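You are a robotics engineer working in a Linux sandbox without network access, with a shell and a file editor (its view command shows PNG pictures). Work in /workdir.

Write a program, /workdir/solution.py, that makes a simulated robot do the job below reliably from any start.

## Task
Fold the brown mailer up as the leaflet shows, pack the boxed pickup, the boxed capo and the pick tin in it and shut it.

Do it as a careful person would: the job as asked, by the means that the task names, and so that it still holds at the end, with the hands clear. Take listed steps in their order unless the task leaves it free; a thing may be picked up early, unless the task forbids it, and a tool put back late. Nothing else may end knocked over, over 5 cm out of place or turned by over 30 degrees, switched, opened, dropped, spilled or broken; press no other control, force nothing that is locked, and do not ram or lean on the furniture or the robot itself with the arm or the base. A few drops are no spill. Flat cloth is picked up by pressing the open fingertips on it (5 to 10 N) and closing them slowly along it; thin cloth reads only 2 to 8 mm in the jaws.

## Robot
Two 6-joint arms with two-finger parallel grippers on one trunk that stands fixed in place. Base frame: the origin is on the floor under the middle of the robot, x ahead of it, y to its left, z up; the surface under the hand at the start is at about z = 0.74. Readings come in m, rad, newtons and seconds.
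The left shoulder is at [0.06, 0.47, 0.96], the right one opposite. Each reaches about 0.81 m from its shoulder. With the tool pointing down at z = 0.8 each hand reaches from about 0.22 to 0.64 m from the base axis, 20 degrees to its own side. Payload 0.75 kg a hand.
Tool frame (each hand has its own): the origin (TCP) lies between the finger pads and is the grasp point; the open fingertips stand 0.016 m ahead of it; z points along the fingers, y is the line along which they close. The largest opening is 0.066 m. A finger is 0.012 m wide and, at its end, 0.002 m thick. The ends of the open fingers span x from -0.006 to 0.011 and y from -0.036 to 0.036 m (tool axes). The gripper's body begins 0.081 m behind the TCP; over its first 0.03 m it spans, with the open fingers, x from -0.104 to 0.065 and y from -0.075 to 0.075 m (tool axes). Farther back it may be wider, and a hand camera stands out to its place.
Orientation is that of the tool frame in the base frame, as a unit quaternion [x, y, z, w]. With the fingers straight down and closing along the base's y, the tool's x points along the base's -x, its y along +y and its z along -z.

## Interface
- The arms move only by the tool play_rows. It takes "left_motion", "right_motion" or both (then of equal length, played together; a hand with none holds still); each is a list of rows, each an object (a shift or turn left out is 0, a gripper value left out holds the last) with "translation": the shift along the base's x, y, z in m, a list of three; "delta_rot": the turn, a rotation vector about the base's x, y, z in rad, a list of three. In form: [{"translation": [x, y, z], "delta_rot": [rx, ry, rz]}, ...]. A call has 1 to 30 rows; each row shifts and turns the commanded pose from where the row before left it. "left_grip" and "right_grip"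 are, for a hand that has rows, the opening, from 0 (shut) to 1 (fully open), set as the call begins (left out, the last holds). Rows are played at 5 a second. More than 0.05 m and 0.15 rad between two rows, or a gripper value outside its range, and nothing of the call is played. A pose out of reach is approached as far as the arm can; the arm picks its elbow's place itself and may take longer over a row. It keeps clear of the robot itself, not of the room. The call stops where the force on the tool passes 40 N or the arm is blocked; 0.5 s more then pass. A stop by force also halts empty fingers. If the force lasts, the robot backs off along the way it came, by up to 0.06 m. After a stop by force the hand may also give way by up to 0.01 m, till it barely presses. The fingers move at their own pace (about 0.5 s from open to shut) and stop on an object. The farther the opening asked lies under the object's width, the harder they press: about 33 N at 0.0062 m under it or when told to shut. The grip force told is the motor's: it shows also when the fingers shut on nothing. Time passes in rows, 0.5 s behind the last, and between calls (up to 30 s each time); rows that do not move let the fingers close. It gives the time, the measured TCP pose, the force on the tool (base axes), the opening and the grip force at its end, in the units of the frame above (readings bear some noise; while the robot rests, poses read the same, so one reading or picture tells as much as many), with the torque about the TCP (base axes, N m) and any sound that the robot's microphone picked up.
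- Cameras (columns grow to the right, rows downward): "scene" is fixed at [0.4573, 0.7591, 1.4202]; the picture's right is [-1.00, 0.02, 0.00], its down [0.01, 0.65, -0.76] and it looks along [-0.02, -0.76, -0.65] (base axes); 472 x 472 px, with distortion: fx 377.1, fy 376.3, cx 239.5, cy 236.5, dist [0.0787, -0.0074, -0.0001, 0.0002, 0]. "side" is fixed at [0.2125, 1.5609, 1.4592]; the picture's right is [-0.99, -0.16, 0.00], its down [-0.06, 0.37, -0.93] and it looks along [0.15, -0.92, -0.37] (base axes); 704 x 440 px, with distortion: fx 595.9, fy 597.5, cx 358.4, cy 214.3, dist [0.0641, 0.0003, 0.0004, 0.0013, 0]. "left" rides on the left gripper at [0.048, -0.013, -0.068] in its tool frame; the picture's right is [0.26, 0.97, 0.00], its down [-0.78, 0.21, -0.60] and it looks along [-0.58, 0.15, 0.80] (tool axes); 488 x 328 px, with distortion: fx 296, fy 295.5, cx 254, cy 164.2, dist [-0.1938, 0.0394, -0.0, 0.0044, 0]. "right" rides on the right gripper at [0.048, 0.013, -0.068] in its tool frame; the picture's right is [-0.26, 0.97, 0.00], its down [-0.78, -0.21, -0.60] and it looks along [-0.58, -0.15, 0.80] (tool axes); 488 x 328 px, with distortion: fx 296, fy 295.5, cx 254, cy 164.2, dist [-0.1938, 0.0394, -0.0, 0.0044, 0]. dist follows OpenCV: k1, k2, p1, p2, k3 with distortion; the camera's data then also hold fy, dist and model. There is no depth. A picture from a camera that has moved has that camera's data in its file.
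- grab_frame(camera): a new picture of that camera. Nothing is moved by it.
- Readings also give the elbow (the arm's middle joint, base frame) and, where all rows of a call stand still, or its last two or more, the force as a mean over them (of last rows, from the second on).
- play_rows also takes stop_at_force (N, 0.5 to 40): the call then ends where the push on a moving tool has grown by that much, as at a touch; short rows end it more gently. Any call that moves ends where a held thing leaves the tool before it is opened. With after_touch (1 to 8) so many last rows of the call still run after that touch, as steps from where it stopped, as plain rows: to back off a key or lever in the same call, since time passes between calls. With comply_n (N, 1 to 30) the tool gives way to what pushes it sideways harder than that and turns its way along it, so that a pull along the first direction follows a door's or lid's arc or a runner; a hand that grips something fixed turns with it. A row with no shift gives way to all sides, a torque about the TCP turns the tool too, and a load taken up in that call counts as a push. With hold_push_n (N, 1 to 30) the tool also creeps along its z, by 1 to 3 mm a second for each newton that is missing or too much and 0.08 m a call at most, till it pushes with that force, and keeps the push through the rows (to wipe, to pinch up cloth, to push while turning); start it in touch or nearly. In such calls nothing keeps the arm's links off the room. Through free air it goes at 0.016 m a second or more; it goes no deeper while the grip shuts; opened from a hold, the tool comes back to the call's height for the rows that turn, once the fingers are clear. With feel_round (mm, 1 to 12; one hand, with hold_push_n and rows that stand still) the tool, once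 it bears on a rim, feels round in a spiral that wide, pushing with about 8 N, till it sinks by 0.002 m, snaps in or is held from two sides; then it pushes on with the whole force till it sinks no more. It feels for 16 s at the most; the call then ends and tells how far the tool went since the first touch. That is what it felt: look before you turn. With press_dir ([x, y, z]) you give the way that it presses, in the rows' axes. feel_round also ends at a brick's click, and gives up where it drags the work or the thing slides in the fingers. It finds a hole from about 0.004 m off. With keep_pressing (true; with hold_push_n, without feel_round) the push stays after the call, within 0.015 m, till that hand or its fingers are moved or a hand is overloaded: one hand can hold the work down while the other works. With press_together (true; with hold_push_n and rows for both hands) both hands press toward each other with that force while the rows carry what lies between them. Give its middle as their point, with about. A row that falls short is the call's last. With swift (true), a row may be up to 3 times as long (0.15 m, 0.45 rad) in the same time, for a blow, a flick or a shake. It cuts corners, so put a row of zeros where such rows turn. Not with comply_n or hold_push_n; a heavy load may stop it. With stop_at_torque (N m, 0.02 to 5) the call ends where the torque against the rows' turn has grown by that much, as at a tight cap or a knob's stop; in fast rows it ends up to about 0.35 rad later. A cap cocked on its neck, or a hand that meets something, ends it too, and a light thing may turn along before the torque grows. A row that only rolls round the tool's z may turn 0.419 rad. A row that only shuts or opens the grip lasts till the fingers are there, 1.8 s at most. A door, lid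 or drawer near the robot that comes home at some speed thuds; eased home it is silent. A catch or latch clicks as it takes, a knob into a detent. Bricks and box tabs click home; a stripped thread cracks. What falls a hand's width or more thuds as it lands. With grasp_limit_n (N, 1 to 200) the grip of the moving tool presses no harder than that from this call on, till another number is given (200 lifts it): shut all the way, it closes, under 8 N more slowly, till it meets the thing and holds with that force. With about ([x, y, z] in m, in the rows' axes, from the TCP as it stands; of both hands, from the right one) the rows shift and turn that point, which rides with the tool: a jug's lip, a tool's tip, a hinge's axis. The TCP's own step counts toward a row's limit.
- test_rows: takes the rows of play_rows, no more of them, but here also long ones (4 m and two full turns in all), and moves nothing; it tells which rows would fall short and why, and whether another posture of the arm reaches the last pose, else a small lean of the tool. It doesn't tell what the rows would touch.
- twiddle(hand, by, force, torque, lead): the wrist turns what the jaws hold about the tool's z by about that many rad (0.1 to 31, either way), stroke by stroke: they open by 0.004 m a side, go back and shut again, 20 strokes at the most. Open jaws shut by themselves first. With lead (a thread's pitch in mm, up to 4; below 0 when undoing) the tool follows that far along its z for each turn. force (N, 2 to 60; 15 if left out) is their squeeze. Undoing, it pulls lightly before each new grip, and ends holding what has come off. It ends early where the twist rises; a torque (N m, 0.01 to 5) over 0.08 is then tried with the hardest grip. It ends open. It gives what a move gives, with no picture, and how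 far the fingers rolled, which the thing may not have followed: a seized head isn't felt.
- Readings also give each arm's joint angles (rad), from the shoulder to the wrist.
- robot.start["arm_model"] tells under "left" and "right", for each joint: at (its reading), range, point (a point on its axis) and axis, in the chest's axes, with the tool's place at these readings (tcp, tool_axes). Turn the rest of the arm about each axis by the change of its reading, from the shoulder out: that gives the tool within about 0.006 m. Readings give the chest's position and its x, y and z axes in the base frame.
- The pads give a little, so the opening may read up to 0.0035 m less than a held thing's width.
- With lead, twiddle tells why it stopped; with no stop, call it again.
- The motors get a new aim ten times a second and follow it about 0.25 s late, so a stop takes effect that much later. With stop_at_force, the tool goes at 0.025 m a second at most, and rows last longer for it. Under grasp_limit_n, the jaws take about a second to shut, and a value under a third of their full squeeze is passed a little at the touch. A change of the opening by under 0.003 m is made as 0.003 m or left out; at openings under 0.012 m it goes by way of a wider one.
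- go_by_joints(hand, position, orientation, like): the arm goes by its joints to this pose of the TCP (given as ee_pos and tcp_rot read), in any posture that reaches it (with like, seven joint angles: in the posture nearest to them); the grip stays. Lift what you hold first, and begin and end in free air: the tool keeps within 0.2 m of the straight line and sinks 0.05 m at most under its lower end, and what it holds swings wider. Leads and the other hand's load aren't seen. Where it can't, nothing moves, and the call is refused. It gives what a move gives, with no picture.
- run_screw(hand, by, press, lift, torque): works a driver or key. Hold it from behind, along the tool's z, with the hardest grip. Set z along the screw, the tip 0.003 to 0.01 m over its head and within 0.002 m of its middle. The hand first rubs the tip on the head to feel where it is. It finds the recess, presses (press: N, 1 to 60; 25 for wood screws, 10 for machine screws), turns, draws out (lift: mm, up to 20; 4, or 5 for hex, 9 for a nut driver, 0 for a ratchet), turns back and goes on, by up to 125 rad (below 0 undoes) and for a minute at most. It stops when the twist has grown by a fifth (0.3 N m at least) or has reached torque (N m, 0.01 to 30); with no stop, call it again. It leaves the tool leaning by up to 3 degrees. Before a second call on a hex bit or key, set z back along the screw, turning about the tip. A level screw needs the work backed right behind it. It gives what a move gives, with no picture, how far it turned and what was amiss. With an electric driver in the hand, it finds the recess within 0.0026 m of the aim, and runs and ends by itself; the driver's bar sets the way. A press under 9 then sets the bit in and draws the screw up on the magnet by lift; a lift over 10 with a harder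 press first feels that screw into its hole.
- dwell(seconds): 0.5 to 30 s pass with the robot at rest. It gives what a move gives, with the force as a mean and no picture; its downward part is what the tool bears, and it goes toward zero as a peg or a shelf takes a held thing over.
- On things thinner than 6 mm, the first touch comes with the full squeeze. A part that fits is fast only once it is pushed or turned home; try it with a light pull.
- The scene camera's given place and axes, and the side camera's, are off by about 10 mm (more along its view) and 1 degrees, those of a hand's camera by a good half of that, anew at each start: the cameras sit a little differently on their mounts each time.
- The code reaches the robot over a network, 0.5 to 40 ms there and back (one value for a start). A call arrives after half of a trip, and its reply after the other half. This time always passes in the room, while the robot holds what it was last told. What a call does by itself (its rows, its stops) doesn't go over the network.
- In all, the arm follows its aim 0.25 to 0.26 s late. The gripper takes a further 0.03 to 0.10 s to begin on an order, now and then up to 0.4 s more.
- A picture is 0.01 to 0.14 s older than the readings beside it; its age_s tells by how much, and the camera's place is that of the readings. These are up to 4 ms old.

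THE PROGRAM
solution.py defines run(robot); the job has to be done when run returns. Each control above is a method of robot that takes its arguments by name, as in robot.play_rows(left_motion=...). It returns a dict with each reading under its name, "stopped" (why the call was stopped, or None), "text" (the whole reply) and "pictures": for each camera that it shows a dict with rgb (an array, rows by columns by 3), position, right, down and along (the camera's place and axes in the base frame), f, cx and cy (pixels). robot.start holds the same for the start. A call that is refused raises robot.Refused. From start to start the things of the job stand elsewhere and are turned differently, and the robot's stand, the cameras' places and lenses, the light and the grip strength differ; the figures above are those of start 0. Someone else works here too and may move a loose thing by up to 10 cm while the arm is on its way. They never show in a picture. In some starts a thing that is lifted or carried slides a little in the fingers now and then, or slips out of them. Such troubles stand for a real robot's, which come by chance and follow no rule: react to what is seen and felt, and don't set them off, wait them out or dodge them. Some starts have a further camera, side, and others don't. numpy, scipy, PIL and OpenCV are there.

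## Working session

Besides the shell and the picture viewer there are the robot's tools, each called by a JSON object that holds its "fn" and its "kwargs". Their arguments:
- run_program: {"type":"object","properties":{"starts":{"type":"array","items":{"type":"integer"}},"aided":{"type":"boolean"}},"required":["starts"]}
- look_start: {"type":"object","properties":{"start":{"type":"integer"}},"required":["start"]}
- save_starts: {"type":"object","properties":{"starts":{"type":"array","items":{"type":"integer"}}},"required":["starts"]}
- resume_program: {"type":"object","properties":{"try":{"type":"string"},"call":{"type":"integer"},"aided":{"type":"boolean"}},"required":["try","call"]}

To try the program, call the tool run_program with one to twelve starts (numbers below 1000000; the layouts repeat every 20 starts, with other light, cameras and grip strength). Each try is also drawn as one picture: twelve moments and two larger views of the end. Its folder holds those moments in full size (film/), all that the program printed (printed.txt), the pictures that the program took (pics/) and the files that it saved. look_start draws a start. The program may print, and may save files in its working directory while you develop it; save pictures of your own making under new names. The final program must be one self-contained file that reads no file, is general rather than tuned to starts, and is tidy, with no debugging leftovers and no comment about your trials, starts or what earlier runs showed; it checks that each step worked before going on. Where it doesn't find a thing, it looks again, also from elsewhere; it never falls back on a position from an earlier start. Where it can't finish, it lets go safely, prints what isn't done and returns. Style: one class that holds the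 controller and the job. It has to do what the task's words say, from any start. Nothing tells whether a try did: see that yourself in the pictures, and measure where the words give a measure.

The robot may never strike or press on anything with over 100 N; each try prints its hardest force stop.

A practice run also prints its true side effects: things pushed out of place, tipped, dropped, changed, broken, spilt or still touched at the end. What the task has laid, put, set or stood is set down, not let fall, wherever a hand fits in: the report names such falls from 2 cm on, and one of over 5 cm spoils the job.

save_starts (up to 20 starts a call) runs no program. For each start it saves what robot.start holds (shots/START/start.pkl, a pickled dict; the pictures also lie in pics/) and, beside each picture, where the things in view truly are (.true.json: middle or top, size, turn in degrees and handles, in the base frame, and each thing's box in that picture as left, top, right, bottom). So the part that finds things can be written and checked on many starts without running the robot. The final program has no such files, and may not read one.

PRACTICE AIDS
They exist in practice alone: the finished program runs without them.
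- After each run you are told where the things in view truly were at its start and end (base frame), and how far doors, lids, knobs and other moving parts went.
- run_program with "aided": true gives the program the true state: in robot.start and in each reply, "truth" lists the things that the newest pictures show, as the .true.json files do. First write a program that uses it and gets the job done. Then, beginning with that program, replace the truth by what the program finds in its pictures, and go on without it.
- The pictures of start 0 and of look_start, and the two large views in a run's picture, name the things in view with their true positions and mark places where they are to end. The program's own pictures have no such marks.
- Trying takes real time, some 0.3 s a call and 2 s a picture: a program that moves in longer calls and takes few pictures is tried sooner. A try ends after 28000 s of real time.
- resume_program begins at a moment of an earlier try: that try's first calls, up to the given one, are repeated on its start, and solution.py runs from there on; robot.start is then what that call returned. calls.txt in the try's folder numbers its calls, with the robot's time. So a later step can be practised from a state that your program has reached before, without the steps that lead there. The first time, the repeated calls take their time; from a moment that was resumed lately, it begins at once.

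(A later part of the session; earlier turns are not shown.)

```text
truly, at the start (base frame, m): brown mailer middle [0.307, 0.24, 0.741], turned -77.0 degrees; boxed pickup middle [0.345, -0.133, 0.76], turned -132.0 degrees; brown mailer inside top [0.311, 0.241, 0.743], turned -77.0 degrees; boxed capo middle [0.46, -0.235, 0.758], turned -132.0 degrees; pick tin middle [0.403, -0.184, 0.757], turned -132.0 degrees; red goods board middle [0.401, -0.183, 0.744], turned -132.0 degrees; brown mailer back wall middle [0.401, 0.261, 0.741], turned to -0.0 degrees (shut 90.0, open 0.0); brown mailer right back ear middle [0.428, 0.136, 0.741], turned to 0.0 degrees (shut 90.0, open 0.0); brown mailer right outer wall middle [0.338, 0.105, 0.741], turned to 0.0 degrees (shut 90.0, open 0.0); brown mailer right wall top middle [0.346, 0.068, 0.741], turned to 0.0 degrees (shut 90.0, open 0.0); brown mailer front wall middle [0.214, 0.219, 0.741], turned to 0.0 degrees (shut 90.0, open 0.0); brown mailer lid middle [0.493, 0.281, 0.741], turned to -0.0 degrees (shut 90.0, open 0.0); brown mailer right inner wall middle [0.354, 0.032, 0.741], turned to 0.0 degrees (shut 90.0, open 0.0); brown mailer right lid wing middle [0.519, 0.166, 0.741], turned to 0.0 degrees (shut 90.0, open 0.0); brown mailer right front ear middle [0.243, 0.095, 0.741], turned to -0.0 degrees (shut 90.0, open 0.0); brown mailer left back ear middle [0.372, 0.385, 0.741], turned to 0.0 degrees (shut 90.0, open 0.0)
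truly, at the end (base frame, m): brown mailer left wall top middle [0.388, 0.226, 0.811], turned to 81.0 degrees (shut 90.0, open 0.0); red goods board middle [0.402, -0.182, 0.744], turned -132.0 degrees; brown mailer left outer wall middle [0.388, 0.229, 0.776], turned to 89.7 degrees (shut 90.0, open 0.0); brown mailer left inner wall middle [0.388, 0.222, 0.778], turned to 98.3 degrees (shut 90.0, open 0.0); brown mailer left lid wing middle [0.389, 0.215, 0.783], turned to 97.2 degrees (shut 90.0, open 0.0); brown mailer lid middle [0.387, 0.126, 0.808], turned to 91.1 degrees (shut 90.0, open 0.0); brown mailer front wall middle [0.325, 0.127, 0.776], turned to 89.2 degrees (shut 90.0, open 0.0); brown mailer tuck flap middle [0.328, 0.127, 0.775], turned to 88.5 degrees (shut 90.0, open 0.0); orange patch cord middle [0.619, -0.264, 0.752]; brown mailer back wall middle [0.448, 0.125, 0.776], turned to 91.1 degrees (shut 90.0, open 0.0); brown mailer right wall top middle [0.386, 0.026, 0.811], turned to 85.2 degrees (shut 90.0, open 0.0); orange jack plug middle [0.602, -0.146, 0.756], turned -179.0 degrees; brown mailer right outer wall middle [0.386, 0.022, 0.776], turned to 89.6 degrees (shut 90.0, open 0.0); brown mailer right inner wall middle [0.386, 0.03, 0.777], turned to 94.2 degrees (shut 90.0, open 0.0); brown mailer right lid wing middle [0.387, 0.038, 0.783], turned to 98.2 degrees (shut 90.0, open 0.0); orange jack plug middle [0.636, -0.146, 0.756], turned -180.0 degrees
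truly, parts that move: brown mailer back wall turns from 90 (shut) to 0 (open) degrees: -0 at the start, -0.5 to 92.2 on the way, 91.1 at the end; brown mailer right back ear turns from 90 (shut) to 0 (open) degrees: 0 at the start, 0 to 152 on the way, 89.6 at the end; brown mailer right outer wall turns from 90 (shut) to 0 (open) degrees: 0 at the start, 0 to 90.3 on the way, 89.6 at the end; brown mailer right wall top turns from 90 (shut) to 0 (open) degrees: 0 at the start, 0 to 141.8 on the way, 85.2 at the end; brown mailer front wall turns from 90 (shut) to 0 (open) degrees: 0 at the start, 0 to 145.5 on the way, 89.2 at the end; brown mailer lid turns from 90 (shut) to 0 (open) degrees: -0 at the start, -2.9 to 91.1 on the way, 91.1 at the end; brown mailer right inner wall turns from 90 (shut) to 0 (open) degrees: 0 at the start, 0 to 110.5 on the way, 94.2 at the end; brown mailer right lid wing turns from 90 (shut) to 0 (open) degrees: 0 at the start, -2.5 to 166.2 on the way, 98.2 at the end
last done: shutting the lid cpu 50

start 507: the program ran to its end; ended at 1627 s after 1056 calls; force stops 0; side effects: none; picture: runs/071_start507/film.png
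truly, at the start (base frame, m): brown mailer middle [0.291, 0.181, 0.741], turned -77.0 degrees; boxed pickup middle [0.328, -0.203, 0.76], turned -51.0 degrees; brown mailer inside top [0.295, 0.182, 0.743], turned -77.0 degrees; boxed capo middle [0.449, -0.107, 0.758], turned -51.0 degrees; pick tin middle [0.389, -0.155, 0.757], turned -51.0 degrees; red goods board middle [0.387, -0.156, 0.744], turned -51.0 degrees; brown mailer right inner wall middle [0.34, -0.027, 0.741], turned to 0.0 degrees (shut 90.0, open 0.0); brown mailer right wall top middle [0.331, 0.009, 0.741], turned to 0.0 degrees (shut 90.0, open 0.0); brown mailer right outer wall middle [0.322, 0.046, 0.741], turned to 0.0 degrees (shut 90.0, open 0.0); brown mailer back wall middle [0.384, 0.203, 0.741], turned to -0.0 degrees (shut 90.0, open 0.0); brown mailer front wall middle [0.198, 0.159, 0.741], turned to 0.0 degrees (shut 90.0, open 0.0); brown mailer right front ear middle [0.228, 0.035, 0.741], turned to -0.0 degrees (shut 90.0, open 0.0); orange jack plug middle [0.552, -0.146, 0.756], turned -179.0 degrees; brown mailer right back ear middle [0.412, 0.078, 0.741], turned to 0.0 degrees (shut 90.0, open 0.0); brown mailer left outer wall middle [0.259, 0.315, 0.741], turned to 0.0 degrees (shut 90.0, open 0.0); brown mailer left back ear middle [0.354, 0.326, 0.741], turned to 0.0 degrees (shut 90.0, open 0.0)
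truly, at the end (base frame, m): brown mailer left wall top middle [0.392, 0.232, 0.811], turned to 81.2 degrees (shut 90.0, open 0.0); red goods board middle [0.38, -0.161, 0.744], turned -52.0 degrees; brown mailer left outer wall middle [0.392, 0.235, 0.776], turned to 89.7 degrees (shut 90.0, open 0.0); brown mailer left front ear middle [0.357, 0.232, 0.775], turned to 89.6 degrees (shut 90.0, open 0.0); brown mailer left inner wall middle [0.392, 0.228, 0.778], turned to 98.1 degrees (shut 90.0, open 0.0); brown mailer left lid wing middle [0.393, 0.221, 0.782], turned to 95.2 degrees (shut 90.0, open 0.0); orange patch cord middle [0.569, -0.264, 0.752]; orange jack plug middle [0.552, -0.146, 0.756], turned -179.0 degrees; brown mailer lid middle [0.392, 0.132, 0.808], turned to 91.1 degrees (shut 90.0, open 0.0); brown mailer front wall middle [0.33, 0.132, 0.776], turned to 89.2 degrees (shut 90.0, open 0.0); orange jack plug middle [0.586, -0.146, 0.756], turned -180.0 degrees; brown mailer tuck flap middle [0.333, 0.132, 0.775], turned to 88.5 degrees (shut 90.0, open 0.0); brown mailer back wall middle [0.453, 0.132, 0.776], turned to 91.1 degrees (shut 90.0, open 0.0); brown mailer right wall top middle [0.392, 0.031, 0.811], turned to 85.7 degrees (shut 90.0, open 0.0); blue patch cord middle [0.643, -0.264, 0.752]; blue jack plug middle [0.626, -0.146, 0.756], turned -2.0 degrees
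truly, parts that move: brown mailer right inner wall turns from 90 (shut) to 0 (open) degrees: 0 at the start, 0 to 110.3 on the way, 93.7 at the end; brown mailer right wall top turns from 90 (shut) to 0 (open) degrees: 0 at the start, 0 to 154.9 on the way, 85.7 at the end; brown mailer right outer wall turns from 90 (shut) to 0 (open) degrees: 0 at the start, 0 to 90.3 on the way, 89.6 at the end; brown mailer back wall turns from 90 (shut) to 0 (open) degrees: -0 at the start, -0.5 to 92.2 on the way, 91.1 at the end; brown mailer front wall turns from 90 (shut) to 0 (open) degrees: 0 at the start, 0 to 148.3 on the way, 89.2 at the end; brown mailer right front ear turns from 90 (shut) to 0 (open) degrees: -0 at the start, -33.5 to 148 on the way, 89.5 at the end; brown mailer right back ear turns from 90 (shut) to 0 (open) degrees: 0 at the start, 0 to 153.4 on the way, 89.5 at the end; brown mailer left outer wall turns from 90 (shut) to 0 (open) degrees: 0 at the start, 0 to 90.4 on the way, 89.7 at the end
last done: shutting the lid cpu 47

start 510: the program ran to its end; ended at 1838 s after 1163 calls; force stops 1, the hardest at 40 N; side effects: none; picture: runs/071_start510/film.png
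truly, at the start (base frame, m): brown mailer middle [0.364, 0.233, 0.741], turned -77.0 degrees; boxed pickup middle [0.435, -0.225, 0.76], turned 19.0 degrees; brown mailer inside top [0.368, 0.234, 0.743], turned -77.0 degrees; boxed capo middle [0.384, -0.079, 0.758], turned 19.0 degrees; pick tin middle [0.409, -0.152, 0.757], turned 19.0 degrees; red goods board middle [0.41, -0.154, 0.744], turned 19.0 degrees; brown mailer front wall middle [0.27, 0.212, 0.741], turned to 0.0 degrees (shut 90.0, open 0.0); brown mailer back wall middle [0.458, 0.255, 0.741], turned to -0.0 degrees (shut 90.0, open 0.0); brown mailer left outer wall middle [0.334, 0.368, 0.741], turned to 0.0 degrees (shut 90.0, open 0.0); brown mailer right inner wall middle [0.411, 0.026, 0.741], turned to 0.0 degrees (shut 90.0, open 0.0); brown mailer right outer wall middle [0.394, 0.099, 0.741], turned to 0.0 degrees (shut 90.0, open 0.0); brown mailer left front ear middle [0.244, 0.337, 0.741], turned to -0.0 degrees (shut 90.0, open 0.0); brown mailer right front ear middle [0.299, 0.088, 0.741], turned to -0.0 degrees (shut 90.0, open 0.0); brown mailer left back ear middle [0.428, 0.379, 0.741], turned to 0.0 degrees (shut 90.0, open 0.0); brown mailer left wall top middle [0.325, 0.405, 0.741], turned to 0.0 degrees (shut 90.0, open 0.0); brown mailer right back ear middle [0.484, 0.13, 0.741], turned to 0.0 degrees (shut 90.0, open 0.0)
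truly, at the end (base frame, m): brown mailer left wall top middle [0.375, 0.232, 0.811], turned to 81.6 degrees (shut 90.0, open 0.0); brown mailer left outer wall middle [0.375, 0.235, 0.776], turned to 89.7 degrees (shut 90.0, open 0.0); red goods board middle [0.411, -0.157, 0.744], turned 19.0 degrees; brown mailer left inner wall middle [0.375, 0.228, 0.778], turned to 97.7 degrees (shut 90.0, open 0.0); brown mailer left lid wing middle [0.376, 0.221, 0.783], turned to 97.3 degrees (shut 90.0, open 0.0); brown mailer lid middle [0.375, 0.132, 0.808], turned to 91.1 degrees (shut 90.0, open 0.0); brown mailer front wall middle [0.312, 0.132, 0.776], turned to 89.2 degrees (shut 90.0, open 0.0); brown mailer tuck flap middle [0.315, 0.132, 0.775], turned to 88.5 degrees (shut 90.0, open 0.0); brown mailer back wall middle [0.435, 0.132, 0.776], turned to 91.1 degrees (shut 90.0, open 0.0); brown mailer right wall top middle [0.374, 0.032, 0.811], turned to 83.8 degrees (shut 90.0, open 0.0); brown mailer right outer wall middle [0.374, 0.028, 0.776], turned to 89.6 degrees (shut 90.0, open 0.0); brown mailer right inner wall middle [0.374, 0.036, 0.777], turned to 95.6 degrees (shut 90.0, open 0.0); brown mailer right lid wing middle [0.375, 0.043, 0.783], turned to 97.5 degrees (shut 90.0, open 0.0); orange patch cord middle [0.669, -0.264, 0.752]; orange jack plug middle [0.652, -0.146, 0.756], turned -179.0 degrees; orange jack plug middle [0.686, -0.146, 0.756], turned -180.0 degrees
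truly, parts that move: brown mailer front wall turns from 90 (shut) to 0 (open) degrees: 0 at the start, 0 to 147.4 on the way, 89.2 at the end; brown mailer back wall turns from 90 (shut) to 0 (open) degrees: -0 at the start, -0.5 to 92.2 on the way, 91.1 at the end; brown mailer left outer wall turns from 90 (shut) to 0 (open) degrees: 0 at the start, -0.6 to 90.4 on the way, 89.7 at the end; brown mailer right inner wall turns from 90 (shut) to 0 (open) degrees: 0 at the start, 0 to 110.6 on the way, 95.6 at the end; brown mailer right outer wall turns from 90 (shut) to 0 (open) degrees: 0 at the start, 0 to 90.3 on the way, 89.6 at the end; brown mailer left front ear turns from 90 (shut) to 0 (open) degrees: -0 at the start, -28.9 to 145.4 on the way, 89.6 at the end; brown mailer right front ear turns from 90 (shut) to 0 (open) degrees: -0 at the start, -28.9 to 144.4 on the way, 89.5 at the end; brown mailer left back ear turns from 90 (shut) to 0 (open) degrees: 0 at the start, 0 to 152.9 on the way, 89.6 at the end
TROUBLE 409 the arm was stopped: stopped in row 1 (left hand): the force on the tool passed its limit at 40 N (the readings are from after the stop); the commanded pose is now the measured one ['right_hook', 'fold_up', 'fold_flat', 'catch_edge']
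TROUBLE 882 the arm was stopped: stopped in row 1 (right hand): the held thing left the tool; the commanded pose is now the measured one ['pack', 'place', 'travel', 'move']
last done: shutting the lid cpu 51

start 511: the program ran to its end; ended at 2163 s after 1291 calls; force stops 1, the hardest at 46 N; side effects: none; picture: runs/071_start511/film.png
truly, at the start (base frame, m): brown mailer middle [0.321, 0.233, 0.741], turned -106.0 degrees; boxed pickup middle [0.342, -0.241, 0.76], turned -25.0 degrees; brown mailer inside top [0.325, 0.232, 0.743], turned -106.0 degrees; boxed capo middle [0.406, -0.101, 0.758], turned -25.0 degrees; pick tin middle [0.374, -0.171, 0.757], turned -25.0 degrees; brown mailer back wall middle [0.413, 0.206, 0.741], turned to -0.0 degrees (shut 90.0, open 0.0); brown mailer left back ear middle [0.448, 0.329, 0.741], turned to 0.0 degrees (shut 90.0, open 0.0); red goods board middle [0.373, -0.173, 0.744], turned -25.0 degrees; brown mailer left outer wall middle [0.36, 0.366, 0.741], turned to 0.0 degrees (shut 90.0, open 0.0); brown mailer lid middle [0.503, 0.18, 0.741], turned to -0.0 degrees (shut 90.0, open 0.0); brown mailer left lid wing middle [0.537, 0.292, 0.741], turned to 0.0 degrees (shut 90.0, open 0.0); brown mailer left wall top middle [0.371, 0.402, 0.741], turned to 0.0 degrees (shut 90.0, open 0.0); brown mailer left inner wall middle [0.381, 0.438, 0.741], turned to 0.0 degrees (shut 90.0, open 0.0); brown mailer right back ear middle [0.375, 0.084, 0.741], turned to 0.0 degrees (shut 90.0, open 0.0); brown mailer front wall middle [0.229, 0.261, 0.741], turned to 0.0 degrees (shut 90.0, open 0.0); brown mailer left front ear middle [0.266, 0.383, 0.741], turned to -0.0 degrees (shut 90.0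, open 0.0)
truly, at the end (base frame, m): brown mailer middle [0.297, -0.171, 0.833], turned -75.0 degrees; boxed pickup middle [0.342, -0.241, 0.76], turned -25.0 degrees; brown mailer inside top [0.298, -0.171, 0.829], turned -75.0 degrees; boxed capo middle [0.406, -0.101, 0.758], turned -25.0 degrees; pick tin middle [0.374, -0.171, 0.757], turned -25.0 degrees; brown mailer right front ear middle [0.355, -0.26, 0.871], turned to 85.5 degrees (shut 90.0, open 0.0); brown mailer right outer wall middle [0.355, -0.284, 0.837], turned to 52.3 degrees (shut 90.0, open 0.0); brown mailer right wall top middle [0.39, -0.297, 0.838], turned to 33.0 degrees (shut 90.0, open 0.0); brown mailer right inner wall middle [0.395, -0.262, 0.837], turned to 77.4 degrees (shut 90.0, open 0.0); brown mailer front wall middle [0.328, -0.161, 0.897], turned to 88.0 degrees (shut 90.0, open 0.0); brown mailer right back ear middle [0.356, -0.26, 0.801], turned to 89.0 degrees (shut 90.0, open 0.0); brown mailer right lid wing middle [0.453, -0.253, 0.772], turned to -1.3 degrees (shut 90.0, open 0.0); brown mailer back wall middle [0.332, -0.163, 0.771], turned to 88.1 degrees (shut 90.0, open 0.0); red goods board middle [0.373, -0.173, 0.744], turned -25.0 degrees; brown mailer left front ear middle [0.303, -0.065, 0.867], turned to 89.5 degrees (shut 90.0, open 0.0); brown mailer lid middle [0.423, -0.139, 0.77], turned to -0.4 degrees (shut 90.0, open 0.0)
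truly, parts that move: brown mailer back wall turns from 90 (shut) to 0 (open) degrees: -0 at the start, -0.5 to 92.2 on the way, 88.1 at the end; brown mailer left back ear turns from 90 (shut) to 0 (open) degrees: 0 at the start, 0 to 151.3 on the way, 89.5 at the end; brown mailer left outer wall turns from 90 (shut) to 0 (open) degrees: 0 at the start, -0.1 to 90.3 on the way, 89.7 at the end; brown mailer lid turns from 90 (shut) to 0 (open) degrees: -0 at the start, -1.4 to 3.6 on the way, -0.4 at the end; brown mailer left lid wing turns from 90 (shut) to 0 (open) degrees: 0 at the start, 0 to 0.4 on the way, 0.3 at the end; brown mailer left wall top turns from 90 (shut) to 0 (open) degrees: 0 at the start, -0.7 to 156.4 on the way, 80.8 at the end; brown mailer left inner wall turns from 90 (shut) to 0 (open) degrees: 0 at the start, -1.4 to 106.9 on the way, 98.4 at the end; brown mailer right back ear turns from 90 (shut) to 0 (open) degrees: 0 at the start, 0 to 158.5 on the way, 89 at the end
TROUBLE 755 the inner wall did not come home ['right_side', 'roll', 'latch']
TROUBLE 797 the mailer is not to be seen ['look', 'look']
TROUBLE 833 the mailer is not to be seen ['look', 'look']
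TROUBLE 870 the mailer is not to be seen ['look', 'look']
TROUBLE 1103 the arm was stopped: stopped in row 2 (right hand): the force on the tool passed its limit at 46 N (the readings are from after the stop); the commanded pose is now the measured one ['left_side', 'press_tabs', 'move', 'move_hands']
TROUBLE 1142 the mailer is not to be seen ['look', 'look']
TROUBLE 1176 the mailer is not to be seen ['look', 'look']
TROUBLE 1210 the mailer is not to be seen ['look', 'look']
TROUBLE 1246 the mailer is not to be seen ['look', 'look']
TROUBLE 1280 the mailer is not to be seen ['look', 'look']
last done: folding the left front ear cpu 349

start 513: the program ran to its end; ended at 1797 s after 1154 calls; force stops 0; side effects: none; picture: runs/071_start513/film.png
truly, at the start (base frame, m): brown mailer middle [0.318, 0.037, 0.741], turned -68.0 degrees; boxed pickup middle [0.357, -0.29, 0.76], turned -87.0 degrees; brown mailer inside top [0.321, 0.038, 0.743], turned -68.0 degrees; boxed capo middle [0.511, -0.283, 0.758], turned -87.0 degrees; pick tin middle [0.434, -0.286, 0.757], turned -87.0 degrees; brown mailer back wall middle [0.407, 0.073, 0.741], turned to -0.0 degrees (shut 90.0, open 0.0); brown mailer right outer wall middle [0.369, -0.091, 0.741], turned to 0.0 degrees (shut 90.0, open 0.0); brown mailer right back ear middle [0.453, -0.046, 0.741], turned to 0.0 degrees (shut 90.0, open 0.0); brown mailer front wall middle [0.229, 0.001, 0.741], turned to 0.0 degrees (shut 90.0, open 0.0); brown mailer right wall top middle [0.383, -0.126, 0.741], turned to 0.0 degrees (shut 90.0, open 0.0); brown mailer right front ear middle [0.277, -0.117, 0.741], turned to -0.0 degrees (shut 90.0, open 0.0); brown mailer lid middle [0.495, 0.108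, 0.741], turned to -0.0 degrees (shut 90.0, open 0.0); brown mailer left outer wall middle [0.266, 0.165, 0.741], turned to 0.0 degrees (shut 90.0, open 0.0); brown mailer left back ear middle [0.358, 0.191, 0.741], turned to 0.0 degrees (shut 90.0, open 0.0); red goods board middle [0.432, -0.286, 0.744], turned -87.0 degrees; brown mailer right lid wing middle [0.539, -0.001, 0.741], turned to 0.0 degrees (shut 90.0, open 0.0)
truly, at the end (base frame, m): red goods board middle [0.432, -0.287, 0.744], turned -87.0 degrees; brown mailer left wall top middle [0.392, 0.228, 0.811], turned to 82.0 degrees (shut 90.0, open 0.0); brown mailer left outer wall middle [0.392, 0.232, 0.776], turned to 89.7 degrees (shut 90.0, open 0.0); brown mailer left inner wall middle [0.392, 0.225, 0.777], turned to 97.3 degrees (shut 90.0, open 0.0); brown mailer left lid wing middle [0.393, 0.219, 0.782], turned to 92.1 degrees (shut 90.0, open 0.0); brown mailer lid middle [0.394, 0.128, 0.808], turned to 91.1 degrees (shut 90.0, open 0.0); orange jack plug middle [0.602, -0.246, 0.756], turned -179.0 degrees; brown mailer front wall middle [0.331, 0.127, 0.776], turned to 89.2 degrees (shut 90.0, open 0.0); brown mailer tuck flap middle [0.334, 0.127, 0.775], turned to 88.5 degrees (shut 90.0, open 0.0); brown mailer back wall middle [0.454, 0.129, 0.776], turned to 91.1 degrees (shut 90.0, open 0.0); orange patch cord middle [0.619, -0.364, 0.752]; brown mailer right wall top middle [0.395, 0.028, 0.811], turned to 85.6 degrees (shut 90.0, open 0.0); orange jack plug middle [0.636, -0.246, 0.756], turned -180.0 degrees; brown mailer right outer wall middle [0.395, 0.025, 0.776], turned to 89.6 degrees (shut 90.0, open 0.0); brown mailer right inner wall middle [0.395, 0.032, 0.777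], turned to 93.8 degrees (shut 90.0, open 0.0); blue jack plug middle [0.676, -0.246, 0.756], turned -2.0 degrees
truly, parts that move: brown mailer back wall turns from 90 (shut) to 0 (open) degrees: -0 at the start, -0.5 to 92.2 on the way, 91.1 at the end; brown mailer right outer wall turns from 90 (shut) to 0 (open) degrees: 0 at the start, 0 to 90.3 on the way, 89.6 at the end; brown mailer right back ear turns from 90 (shut) to 0 (open) degrees: 0 at the start, 0 to 154.3 on the way, 89.5 at the end; brown mailer front wall turns from 90 (shut) to 0 (open) degrees: 0 at the start, 0 to 143 on the way, 89.2 at the end; brown mailer right wall top turns from 90 (shut) to 0 (open) degrees: 0 at the start, 0 to 156.6 on the way, 85.6 at the end; brown mailer right front ear turns from 90 (shut) to 0 (open) degrees: -0 at the start, -18.1 to 150.9 on the way, 89.5 at the end; brown mailer lid turns from 90 (shut) to 0 (open) degrees: -0 at the start, -2.8 to 91.1 on the way, 91.1 at the end; brown mailer left outer wall turns from 90 (shut) to 0 (open) degrees: 0 at the start, 0 to 90.3 on the way, 89.7 at the end
TROUBLE 411 the edge did not come up ['left_hook', 'fold_up', 'fold_flat', 'catch_edge']
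last done: shutting the lid cpu 47

start 518: the program ran to its end; ended at 1660 s after 1036 calls; force stops 0; side effects: order board was pushed out of place; picture: runs/071_start518/film.png
truly, at the start (base frame, m): brown mailer middle [0.353, 0.311, 0.741], turned -102.0 degrees; boxed pickup middle [0.402, -0.142, 0.76], turned 80.0 degrees; brown mailer inside top [0.357, 0.31, 0.743], turned -102.0 degrees; boxed capo middle [0.25, -0.116, 0.758], turned 80.0 degrees; pick tin middle [0.326, -0.129, 0.757], turned 80.0 degrees; brown mailer left back ear middle [0.472, 0.416, 0.741], turned to 0.0 degrees (shut 90.0, open 0.0); brown mailer left outer wall middle [0.382, 0.446, 0.741], turned to 0.0 degrees (shut 90.0, open 0.0); brown mailer back wall middle [0.447, 0.291, 0.741], turned to -0.0 degrees (shut 90.0, open 0.0); brown mailer left wall top middle [0.39, 0.483, 0.741], turned to 0.0 degrees (shut 90.0, open 0.0); brown mailer left lid wing middle [0.564, 0.386, 0.741], turned to 0.0 degrees (shut 90.0, open 0.0); brown mailer left inner wall middle [0.398, 0.52, 0.741], turned to 0.0 degrees (shut 90.0, open 0.0); red goods board middle [0.328, -0.129, 0.744], turned 80.0 degrees; brown mailer lid middle [0.539, 0.271, 0.741], turned to -0.0 degrees (shut 90.0, open 0.0); brown mailer left front ear middle [0.287, 0.456, 0.741], turned to -0.0 degrees (shut 90.0, open 0.0); brown mailer front wall middle [0.259, 0.331, 0.741], turned to 0.0 degrees (shut 90.0, open 0.0); brown mailer right inner wall middle [0.308, 0.103, 0.741], turned to 0.0 degrees (shut 90.0, open 0.0)
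truly, at the end (base frame, m): brown mailer middle [0.263, -0.052, 0.746], turned -75.0 degrees; boxed pickup middle [0.361, -0.248, 0.76], turned 81.0 degrees; brown mailer inside top [0.267, -0.051, 0.748], turned -75.0 degrees; boxed capo middle [0.21, -0.226, 0.758], turned 78.0 degrees; pick tin middle [0.285, -0.236, 0.757], turned 80.0 degrees; brown mailer right inner wall middle [0.299, -0.163, 0.817], turned to 72.8 degrees (shut 90.0, open 0.0); brown mailer right wall top middle [0.306, -0.194, 0.802], turned to 37.4 degrees (shut 90.0, open 0.0); brown mailer right lid wing middle [0.365, -0.147, 0.87], turned to -1.0 degrees (shut 90.0, open 0.0); brown mailer right front ear middle [0.26, -0.157, 0.782], turned to 88.6 degrees (shut 90.0, open 0.0); brown mailer right outer wall middle [0.298, -0.173, 0.773], turned to 49.7 degrees (shut 90.0, open 0.0); red goods board middle [0.286, -0.239, 0.744], turned 80.0 degrees; brown mailer right back ear middle [0.325, -0.14, 0.777], turned to 88.8 degrees (shut 90.0, open 0.0); brown mailer front wall middle [0.207, -0.067, 0.785], turned to 91.0 degrees (shut 90.0, open 0.0); brown mailer tuck flap middle [0.342, -0.031, 0.96], turned to -0.6 degrees (shut 90.0, open 0.0); brown mailer lid middle [0.334, -0.033, 0.87], turned to 0.4 degrees (shut 90.0, open 0.0); brown mailer back wall middle [0.326, -0.036, 0.776], turned to 89.2 degrees (shut 90.0, open 0.0)
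truly, parts that move: brown mailer left back ear turns from 90 (shut) to 0 (open) degrees: 0 at the start, 0 to 153 on the way, 89.6 at the end; brown mailer left outer wall turns from 90 (shut) to 0 (open) degrees: 0 at the start, -0.2 to 90.3 on the way, 89.7 at the end; brown mailer back wall turns from 90 (shut) to 0 (open) degrees: -0 at the start, -0.5 to 92.2 on the way, 89.2 at the end; brown mailer left wall top turns from 90 (shut) to 0 (open) degrees: 0 at the start, 0 to 154.5 on the way, 81 at the end; brown mailer left lid wing turns from 90 (shut) to 0 (open) degrees: 0 at the start, 0 to 0.5 on the way, 0.4 at the end; brown mailer left inner wall turns from 90 (shut) to 0 (open) degrees: 0 at the start, 0 to 108.4 on the way, 98.5 at the end; brown mailer lid turns from 90 (shut) to 0 (open) degrees: -0 at the start, -1.4 to 12.5 on the way, 0.4 at the end; brown mailer left front ear turns from 90 (shut) to 0 (open) degrees: -0 at the start, -27.4 to 147.6 on the way, 89.6 at the end
WRONG 614 False {'right outer': 34} {'right outer': 22} [2. 3. 0.]
TROUBLE 614 the right outer panel stands at 22 degrees ['right_side', 'crease_outer', 'expect']
TROUBLE 872 the mailer is not to be seen ['left_side', 'look', 'look']
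TROUBLE 906 the mailer is not to be seen ['look', 'look']
WRONG 941 False {'right inner': 73, 'right outer': 51, 'right top': 37} {'right inner': 98, 'right outer': 94, 'right top': 82} [-14. -53. -87.]
TROUBLE 943 the right hand cannot reach [222. -66. 784.] ['left_side', 'bring_by_wall', 'hold_wall', 'pinch']
WRONG 978 False {'right inner': 73, 'right outer': 51, 'right top': 37} {'right inner': 98, 'right outer': 94, 'right top': 82} [  26. -180.  205.]
TROUBLE 983 the right hand missed the card ['left_side', 'bring_by_wall', 'hold_wall', 'pinch']
WRONG 998 False {'right inner': 73, 'right outer': 51, 'right top': 37} {'right inner': 98, 'right outer': 94, 'right top': 82} [ 149. -175.  260.]
TROUBLE 1003 the right hand missed the card ['left_side', 'bring_by_wall', 'hold_wall', 'pinch']
WRONG 1020 False {'right inner': 73, 'right outer': 50, 'right top': 37} {'right inner': 98, 'right outer': 94, 'right top': 82} [ -14. -160. -104.]
TROUBLE 1022 the right hand cannot reach [ 154. -225.  784.] ['left_side', 'bring_by_wall', 'hold_wall', 'pinch']
last done: folding the left front ear cpu 80

start 519: the program ran to its end; ended at 2239 s after 1485 calls; force stops 0; side effects: none; picture: runs/071_start519/film.png
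truly, at the start (base frame, m): brown mailer middle [0.287, 0.144, 0.741], turned -56.0 degrees; boxed pickup middle [0.311, -0.176, 0.76], turned -110.0 degrees; brown mailer inside top [0.291, 0.146, 0.743], turned -56.0 degrees; boxed capo middle [0.457, -0.227, 0.758], turned -110.0 degrees; pick tin middle [0.384, -0.201, 0.757], turned -110.0 degrees; brown mailer back wall middle [0.367, 0.198, 0.741], turned to -0.0 degrees (shut 90.0, open 0.0); brown mailer right outer wall middle [0.365, 0.03, 0.741], turned to 0.0 degrees (shut 90.0, open 0.0); brown mailer right back ear middle [0.437, 0.092, 0.741], turned to 0.0 degrees (shut 90.0, open 0.0); brown mailer front wall middle [0.208, 0.09, 0.741], turned to 0.0 degrees (shut 90.0, open 0.0); brown mailer right wall top middle [0.386, -0.001, 0.741], turned to 0.0 degrees (shut 90.0, open 0.0); brown mailer right front ear middle [0.281, -0.015, 0.741], turned to -0.0 degrees (shut 90.0, open 0.0); brown mailer lid middle [0.445, 0.251, 0.741], turned to -0.0 degrees (shut 90.0, open 0.0); brown mailer left outer wall middle [0.21, 0.258, 0.741], turned to 0.0 degrees (shut 90.0, open 0.0); brown mailer left back ear middle [0.294, 0.303, 0.741], turned to 0.0 degrees (shut 90.0, open 0.0); brown mailer right lid wing middle [0.511, 0.154, 0.741], turned to 0.0 degrees (shut 90.0, open 0.0); red goods board middle [0.382, -0.201, 0.744], turned -110.0 degrees
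truly, at the end (base frame, m): brown mailer middle [0.495, 0.116, 0.741], turned -114.0 degrees; red goods board middle [0.383, -0.2, 0.744], turned -110.0 degrees; brown mailer tuck flap middle [0.433, 0.144, 0.867], turned to 53.4 degrees (shut 90.0, open 0.0); brown mailer left lid wing middle [0.529, 0.199, 0.823], turned to 95.4 degrees (shut 90.0, open 0.0); brown mailer left wall top middle [0.537, 0.207, 0.811], turned to 81.1 degrees (shut 90.0, open 0.0); orange patch cord middle [0.569, -0.264, 0.752]; orange jack plug middle [0.552, -0.146, 0.756], turned -179.0 degrees; brown mailer left outer wall middle [0.538, 0.21, 0.776], turned to 89.7 degrees (shut 90.0, open 0.0); brown mailer left inner wall middle [0.535, 0.203, 0.778], turned to 98.2 degrees (shut 90.0, open 0.0); brown mailer front wall middle [0.44, 0.141, 0.776], turned to 90.9 degrees (shut 90.0, open 0.0); orange jack plug middle [0.586, -0.146, 0.756], turned -180.0 degrees; brown mailer lid middle [0.505, 0.111, 0.844], turned to 55.1 degrees (shut 90.0, open 0.0); brown mailer right wall top middle [0.454, 0.024, 0.811], turned to 84.7 degrees (shut 90.0, open 0.0); blue patch cord middle [0.643, -0.264, 0.752]; brown mailer right lid wing middle [0.454, 0.036, 0.823], turned to 94.7 degrees (shut 90.0, open 0.0); blue jack plug middle [0.626, -0.146, 0.756], turned -2.0 degrees
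truly, parts that move: brown mailer back wall turns from 90 (shut) to 0 (open) degrees: -0 at the start, -0.5 to 91.1 on the way, 91.1 at the end; brown mailer right outer wall turns from 90 (shut) to 0 (open) degrees: 0 at the start, 0 to 90.4 on the way, 89.6 at the end; brown mailer right back ear turns from 90 (shut) to 0 (open) degrees: 0 at the start, 0 to 152.1 on the way, 89.6 at the end; brown mailer front wall turns from 90 (shut) to 0 (open) degrees: 0 at the start, 0 to 146.2 on the way, 90.9 at the end; brown mailer right wall top turns from 90 (shut) to 0 (open) degrees: 0 at the start, 0 to 149.4 on the way, 84.7 at the end; brown mailer right front ear turns from 90 (shut) to 0 (open) degrees: -0 at the start, -26.9 to 151.4 on the way, 89.6 at the end; brown mailer lid turns from 90 (shut) to 0 (open) degrees: -0 at the start, -3.1 to 87.1 on the way, 55.1 at the end; brown mailer left outer wall turns from 90 (shut) to 0 (open) degrees: 0 at the start, 0 to 90.4 on the way, 89.7 at the end
WRONG 854 pick tin [ -9.3  -4.4 182.2]
TROUBLE 1061 the mailer is not to be seen ['lid', 'look', 'look']
WRONG 1077 False {'tuck': 57} {'tuck': 107} [-1. -1. -1.]
WRONG 1083 False {'tuck': 57} {'tuck': 107} [-4. -1. -0.]
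TROUBLE 1138 the mailer is not to be seen ['lid', 'look', 'look']
TROUBLE 1215 the mailer is not to be seen ['lid', 'look', 'look']
TROUBLE 1296 the mailer is not to be seen ['lid', 'look', 'look', 'look']
TROUBLE 1397 the mailer is not to be seen ['lid', 'look', 'look', 'look']
WRONG 1474 False {'lid': 55, 'tuck': 53} {'lid': 89, 'tuck': 90} [-0. -1. -1.]
WRONG 1474 False {'lid': 55, 'tuck': 53} {'lid': 89, 'tuck': 90} [-0. -1. -1.]
last done: shutting the lid cpu 102
```

```bash
cd /workdir; for s in 511 518; do echo == $s; awk '/CHECK 7 /,/CHECK 9 /' runs/071_start$s/out.txt | cut -c1-190 | head -90; done
```

```text
== 511
CHECK 7 561 t=915 [326. 177. -76.] B=48 LBE=90 LT=92 LI=6 RBE=95 F=83 LFE=-14 RFE=84 RT=13 RI=87
568 look r1 127:0.97 e[ 0.1 -1.2 -0. ] d1.1 RT=96(13)~1
576 look r1 197:0.85 e[-1.3 -0.5  0. ] d1.3 F=-1(0)~1 B=42(43)~2 RBE=101(95)~5 RT=93(13)~3
581 pinch: box[-2.  2.  1.] B=43 w2.0 e[-2. -3. -2.]
584 back up: box[-3.  1.  3.] B=86 w2.0 e[-5. -2. -4.]
588 look r1 137:0.81 e[-0.7 -2.1 -0.7] d1.2 B=84(86)~1 LT=97(91)~5 RBE=101(95)~5 RT=96(13)~1
595 pinch: box[-1.  3.  1.] RT=8 RI=89 w2.0 e[7. 1. 2.]
597 raised: box[-1.  3.  2.] RO=66 RI=38 w2.3 e[10.  4.  4.]
606 look r1 173:0.88 e[-0.9 -0.8 -0.9] d1.2 B=87(89)~1 LT=97(91)~5 RBE=102(95)~5 RO=36(36)~4 RT=-3(11)~12
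612 look r2 156:0.81 e[-1.8  0.1 -0.6] d0.8 B=87(89)~1 LT=97(91)~5 RBE=103(95)~5 RO=29(36)~1 RT=77(11)~1
616 look r3 192:0.86 e[-1.6  0.5 -0.5] d0.7 B=87(89)~0 LT=97(91)~5 RBE=105(95)~5 RO=28(36)~1 RT=77(11)~1
620 LOST right 4 [ 1.6 -0.5  0.5]
620 look r1 122:0.84 e[-0.2 -3.3  2. ] d1.4 B=87(90)~2 LT=97(91)~5 RBE=105(95)~5 RO=33(36)~1 RT=74(11)~2
624 look r4 134:0.76 e[-1.7  0.8 -0.5] d0.6 B=87(90)~0 LT=98(91)~5 RFE=78(85)~5 RBE=107(95)~5 RO=28(36)~0 RT=77(11)~1
628 look r5 120:0.77 e[-1.6  0.6 -0.6] d0.5 B=88(90)~0 LT=98(91)~5 RFE=75(85)~5 RBE=110(95)~5 RO=28(36)~0 RT=77(11)~1
631 back up: box[2. 1. 1.] B=92 RO=36 RT=11 RI=66 w2.0 e[-7. -4. -6.]
636 straddle: box[2. 1. 1.] RT=17 RI=105 w66.1 e[-0. -0.  0.]
638 upright: box[2. 4. 2.] tilt4 LO=4 RO=50 RT=12 RI=100 w66.1 e[27.  3. -8.]
646 rolled: box[2. 6. 3.] LO=1 RO=83 RFE=116 RT=0 RI=115 w60.6 e[-9.  6. 17.]
648 shut: box[ 3. -0.  1.] tilt1 RO=81 RFE=111 w60.3 e[-12.  -2.   3.]
650 rock: box[4. 0. 2.] RBE=89 RO=76 RFE=88 w60.0 e[-7. -1.  2.]
653 light: box[4. 0. 2.] tilt1 RT=8 RI=110 w61.2 e[-4. -1. -0.]
655 shut: box[4. 1. 2.] tilt1 RT=6 w60.6 e[-4.  0.  0.]
657 rock: box[4. 1. 2.] RO=70 w60.6 e[-1.  0. -0.]
660 light: box[4. 1. 2.] tilt1 RT=10 RI=106 w61.8 e[ 1.  1. -1.]
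662 shut: box[4. 1. 2.] tilt1  w61.2 e[ 2.  2. -1.]
664 rock: box[4. 1. 2.] RO=66 RT=8 w61.2 e[ 4.  1. -1.]
667 light: box[4. 0. 2.] tilt1 RO=69 RT=12 RI=105 w62.1 e[ 3.  0. -1.]
669 shut: box[4. 1. 2.] tilt1  w61.2 e[ 3.  1. -0.]
671 rock: box[4. 0. 2.] RO=64 RT=8 w61.2 e[ 5.  1. -1.]
678 light: box[5. 5. 3.] RO=72 RT=13 RI=96 w57.4 e[ 3.  0. -1.]
680 shut: box[5. 5. 4.]  w57.4 e[ 3.  2. -1.]
682 rock: box[5. 5. 3.] RO=61 w57.4 e[5. 2. 0.]
685 light: box[5. 5. 3.] RO=69 w57.4 e[ 5.  1. -1.]
687 shut: box[5. 5. 3.]  w57.4 e[ 4.  1. -1.]
689 rock: box[5. 5. 3.] RO=61 w57.4 e[5. 2. 1.]
692 light: box[5. 5. 3.] RO=70 w57.4 e[ 5.  2. -1.]
694 shut: box[5. 5. 3.]  w57.4 e[ 4.  2. -1.]
696 rock: box[5. 5. 3.] RO=59 w57.4 e[ 7.  1. -0.]
699 light: box[5. 5. 3.] RO=69 w57.4 e[ 6.  1. -1.]
701 shut: box[5. 5. 3.]  w57.4 e[ 5.  1. -1.]
703 rock: box[5. 5. 3.] RO=59 w57.4 e[7. 1. 0.]
706 light: box[5. 6. 3.] RO=69 w57.4 e[ 6.  2. -2.]
708 shut: box[5. 6. 3.]  w57.4 e[ 6.  2. -1.]
710 rock: box[5. 6. 3.] RO=58 RFE=86 w57.4 e[8. 2. 0.]
713 light: box[5. 6. 3.] RO=69 w57.4 e[ 6.  2. -1.]
715 shut: box[5. 6. 3.]  w57.4 e[ 6.  2. -1.]
717 rock: box[5. 6. 3.] RO=59 w57.4 e[6. 2. 1.]
720 light: box[5. 6. 3.] RO=69 w57.4 e[ 5.  2. -1.]
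722 shut: box[5. 6. 3.]  w57.4 e[ 4.  1. -1.]
724 rock: box[5. 6. 3.] RO=58 w57.4 e[7. 2. 1.]
727 light: box[5. 5. 2.] RO=69 w57.4 e[ 5.  0. -1.]
729 shut: box[5. 5. 3.] RO=71 w57.4 e[ 4.  1. -1.]
731 rock: box[5. 5. 3.] RO=58 w57.4 e[7. 1. 1.]
734 light: box[5. 5. 3.] RO=69 w57.4 e[ 5.  1. -1.]
736 shut: box[5. 5. 3.]  w57.4 e[ 5.  1. -1.]
738 rock: box[5. 5. 3.] RO=58 w57.4 e[7. 1. 1.]
741 light: box[5. 5. 2.] RO=69 w57.4 e[ 6.  1. -1.]
743 shut: box[5. 5. 2.]  w57.4 e[ 6.  1. -1.]
745 rock: box[5. 6. 3.] RO=59 w57.4 e[7. 1. 1.]
748 light: box[5. 6. 3.] RO=70 w57.4 e[ 5.  1. -1.]
750 shut: box[5. 6. 3.]  w57.4 e[ 5.  1. -1.]
752 rock: box[5. 6. 3.] RO=59 w57.4 e[6. 1. 1.]
755 light: box[5. 6. 3.] RO=70 w57.4 e[ 4.  1. -1.]
Trouble in rolling the right side wall: the inner wall did not come home.
TROUBLE 755 the inner wall did not come home ['right_side', 'roll', 'latch']
758 trouble: box[5. 6. 3.]  w2.0 e[-5. -3. -7.] w57.4 e[ 4.  1. -1.]
774 LOST left 1 [-54.6  23.9 -26.4]
779 LOST left 1 [-54.6  23.9 -26.4]
783 LOST left 1 [-54.6  23.9 -26.4]
788 LOST left 1 [-54.6  23.9 -26.4]
792 LOST left 1 [-54.6  23.9 -26.4]
797 LOST left 1 [-54.6  23.9 -26.4]
Trouble in rolling the right side wall: the mailer is not to be seen.
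TROUBLE 797 the mailer is not to be seen ['look', 'look']
800 trouble: box[-53. -26. -26.] tilt35 B=43 RBE=91 F=81 RO=46 RT=11 RI=78 RW=-1 w66.1 e[-1. -0. -1.] w66.1 e[1. 1. 0.]
813 LOST left 1 [-54.6  23.9 -26.4]
817 LOST left 1 [-54.6  23.9 -26.4]
821 LOST left 1 [-54.6  23.9 -26.4]
825 LOST left 1 [-54.6  23.9 -26.4]
829 LOST left 1 [-54.6  23.9 -26.4]
833 LOST left 1 [-54.6  23.9 -26.4]
Trouble in rolling the right side wall: the mailer is not to be seen.
TROUBLE 833 the mailer is not to be seen ['look', 'look']
836 trouble: box[-53. -26. -26.] tilt35  w66.1 e[-1. -2.  2.] w66.1 e[-0. -2. -4.]
849 LOST left 1 [-54.6  23.9 -26.4]
853 LOST left 1 [-54.6  23.9 -26.4]
857 LOST left 1 [-54.6  23.9 -26.4]
861 LOST left 1 [-54.6  23.9 -26.4]
866 LOST left 1 [-54.6  23.9 -26.4]
== 518
CHECK 7 561 t=927 [319. 181. -75.] LBE=90 B=46 LT=90 LI=9 LFE=-12 F=79 RI=90 RFE=85 RBE=90 RT=4
568 look r1 163:0.95 e[ 4.6 -4.6  0.3] d1.2 B=56(45)~4 L=-13(-1)~5 LT=96(90)~2 RW=13(1)~3 RT=93(4)~0
576 look r1 148:0.84 e[2.4 0.8 0.7] d1.2 B=54(45)~4 L=-13(-1)~5 RW=13(1)~5 RT=90(4)~0
584 look r1 193:0.96 e[1.6 2.4 0.7] d1.2 F=1(0)~1 B=46(41)~3 L=-13(-1)~5 LT=96(90)~2 RW=13(1)~4 RT=90(4)~1
589 pinch: box[ 1. -3. -1.] LBE=94 B=41 F=82 w2.0 e[ 1. -3. -2.]
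592 back up: box[2. 0. 1.] B=84 w2.0 e[-0. -4. -4.]
598 look r1 136:0.88 e[ 2.9 -0.1 -0. ] d1.3 B=91(85)~1 L=-10(-1)~3 LT=96(90)~5 RW=13(1)~5 RT=87(4)~0
604 pinch: box[-1. -1.  0.] B=80 RI=85 RT=2 w2.0 e[ 3.  1. -1.]
606 raised: box[-3.  1.  0.] RI=45 RO=65 w2.2 e[7. 3. 0.]
614 look r1 196:0.91 e[1.8 2.6 0.5] d1.3 B=81(79)~1 LT=96(90)~5 RW=8(1)~3 RO=22(34)~1 RT=85(2)~1
WRONG 614 False {'right outer': 34} {'right outer': 22} [2. 3. 0.]
Trouble in rolling the right side wall: the right outer panel stands at 22 degrees.
TROUBLE 614 the right outer panel stands at 22 degrees ['right_side', 'crease_outer', 'expect']
617 trouble: box[ 1. -3. -0.] tilt1 RI=71 RO=34 w2.0 e[ 1. -5. -3.] w66.0 e[1. 1. 1.]
631 look l1 306:0.98 e[-8.8 -6.4  1. ] d1.3 F=36(0)~1 B=37(36)~2 LT=101(90)~1 RO=25(34)~2 RT=75(2)~2
636 pinch: box[ 2. 11. -0.] tilt36 B=36 F=80 w2.0 e[ 1. -3. -1.]
644 look r1 192:0.95 e[ 1.6 -1.1  1. ] d1.6 F=1(0)~1 LT=97(90)~1 RT=76(2)~2
650 look r1 156:0.94 e[ 2.4 -2.2  1.5] d1.7 F=-0(0)~1 B=37(37)~2 RT=75(2)~2
655 pinch: box[-1. -1. -1.] LBE=91 w2.0 e[ 0. -3. -0.]
658 back up: box[0. 1. 2.] B=85 w2.0 e[-1. -2. -4.]
663 look r1 277:0.97 e[-0.1  2.3  0.6] d1.4 B=85(86)~1 RO=22(34)~1 RT=77(2)~2
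670 pinch: box[ 2. -1.  0.] LBE=88 RI=67 RO=32 w2.0 e[ 2.  1. -1.]
672 raised: box[ 1. -2. -1.] tilt1 RI=30 RO=78 RFE=87 w2.0 e[-1.  1. -3.]
680 look r1 273:0.88 e[-0.1  1.   0.3] d1.2 B=86(88)~1 RO=36(42)~1 RT=65(2)~1
683 back up: box[ 1. -1. -0.] B=92 RI=59 RO=42 w2.0 e[-3. -4. -6.]
687 straddle: box[ 1. -1. -0.] RI=100 RO=46 RT=6 w66.0 e[ 3.  2. -0.]
689 upright: box[2. 1. 1.] tilt1 RI=85 RO=75 RW=-2 w66.0 e[14.  3. -2.]
699 rolled: box[ 2. -1. -0.] RI=125 RO=90 RFE=90 RT=34 w25.7 e[-1.  1.  3.]
701 shut: box[ 1. -2. -0.] RT=51 w10.3 e[-0. -1. -0.]
704 light: box[ 0. -3. -0.] RI=123 w12.1 e[-1. -1.  0.]
706 shut: box[ 0. -3. -0.] RT=57 w8.4 e[ 1. -1. -0.]
710 f8: box[ 0. -3. -1.] RI=121 RT=58 w8.1 e[ 2. -2. -0.]
712 f10: box[ 0. -3. -1.]  w8.1 e[ 2. -2. -0.]
714 f12: box[ 0. -3. -1.]  w8.1 e[ 2. -2. -0.]
716 f14: box[ 0. -3. -1.]  w8.1 e[ 2. -3. -0.]
718 f16: box[ 0. -3. -1.]  w8.1 e[ 2. -3. -0.]
720 f18: box[ 1. -3. -1.]  w8.1 e[ 2. -3. -1.]
722 f20: box[ 0. -4. -1.]  w8.1 e[ 2. -4. -1.]
724 f22: box[ 0. -4. -1.]  w8.4 e[ 2. -5. -2.]
726 f24: box[ 0. -4. -1.]  w8.4 e[ 2. -7. -3.]
728 f26: box[ 0. -6. -2.]  w8.4 e[ 2. -9. -6.]
731 latched: box[ 2. -2. -0.] tilt2  w8.4 e[ 2. -1. -1.]
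CHECK 8 734 t=1217 [414. 149. -48.] LBE=88 B=91 LT=90 LI=9 LFE=-12 F=80 RI=118 RO=90 RFE=90 RBE=90 RT=61
741 look l1 204:0.92 e[0.8 2.1 0.6] d1.3 LT=97(90)~1 RT=82(61)~5
746 pinch: box[ 1. -2. -1.] tilt1 B=90 F=82 w2.0 e[-2.  0. -2.]
748 top: box[ 0.  0. -2.] tilt1 LFE=148 w2.6 e[-1.  1. -1.]
753 free: box[ 2.  1. -2.] tilt1 LFE=85 w25.1 e[ 1. -0. -2.]
CHECK 9 754 t=1256 [440. 110. -59.] LBE=88 B=90 LT=90 LI=9 LFE=85 F=83 RI=119 RO=90 RFE=90 RBE=90 RT=61
```

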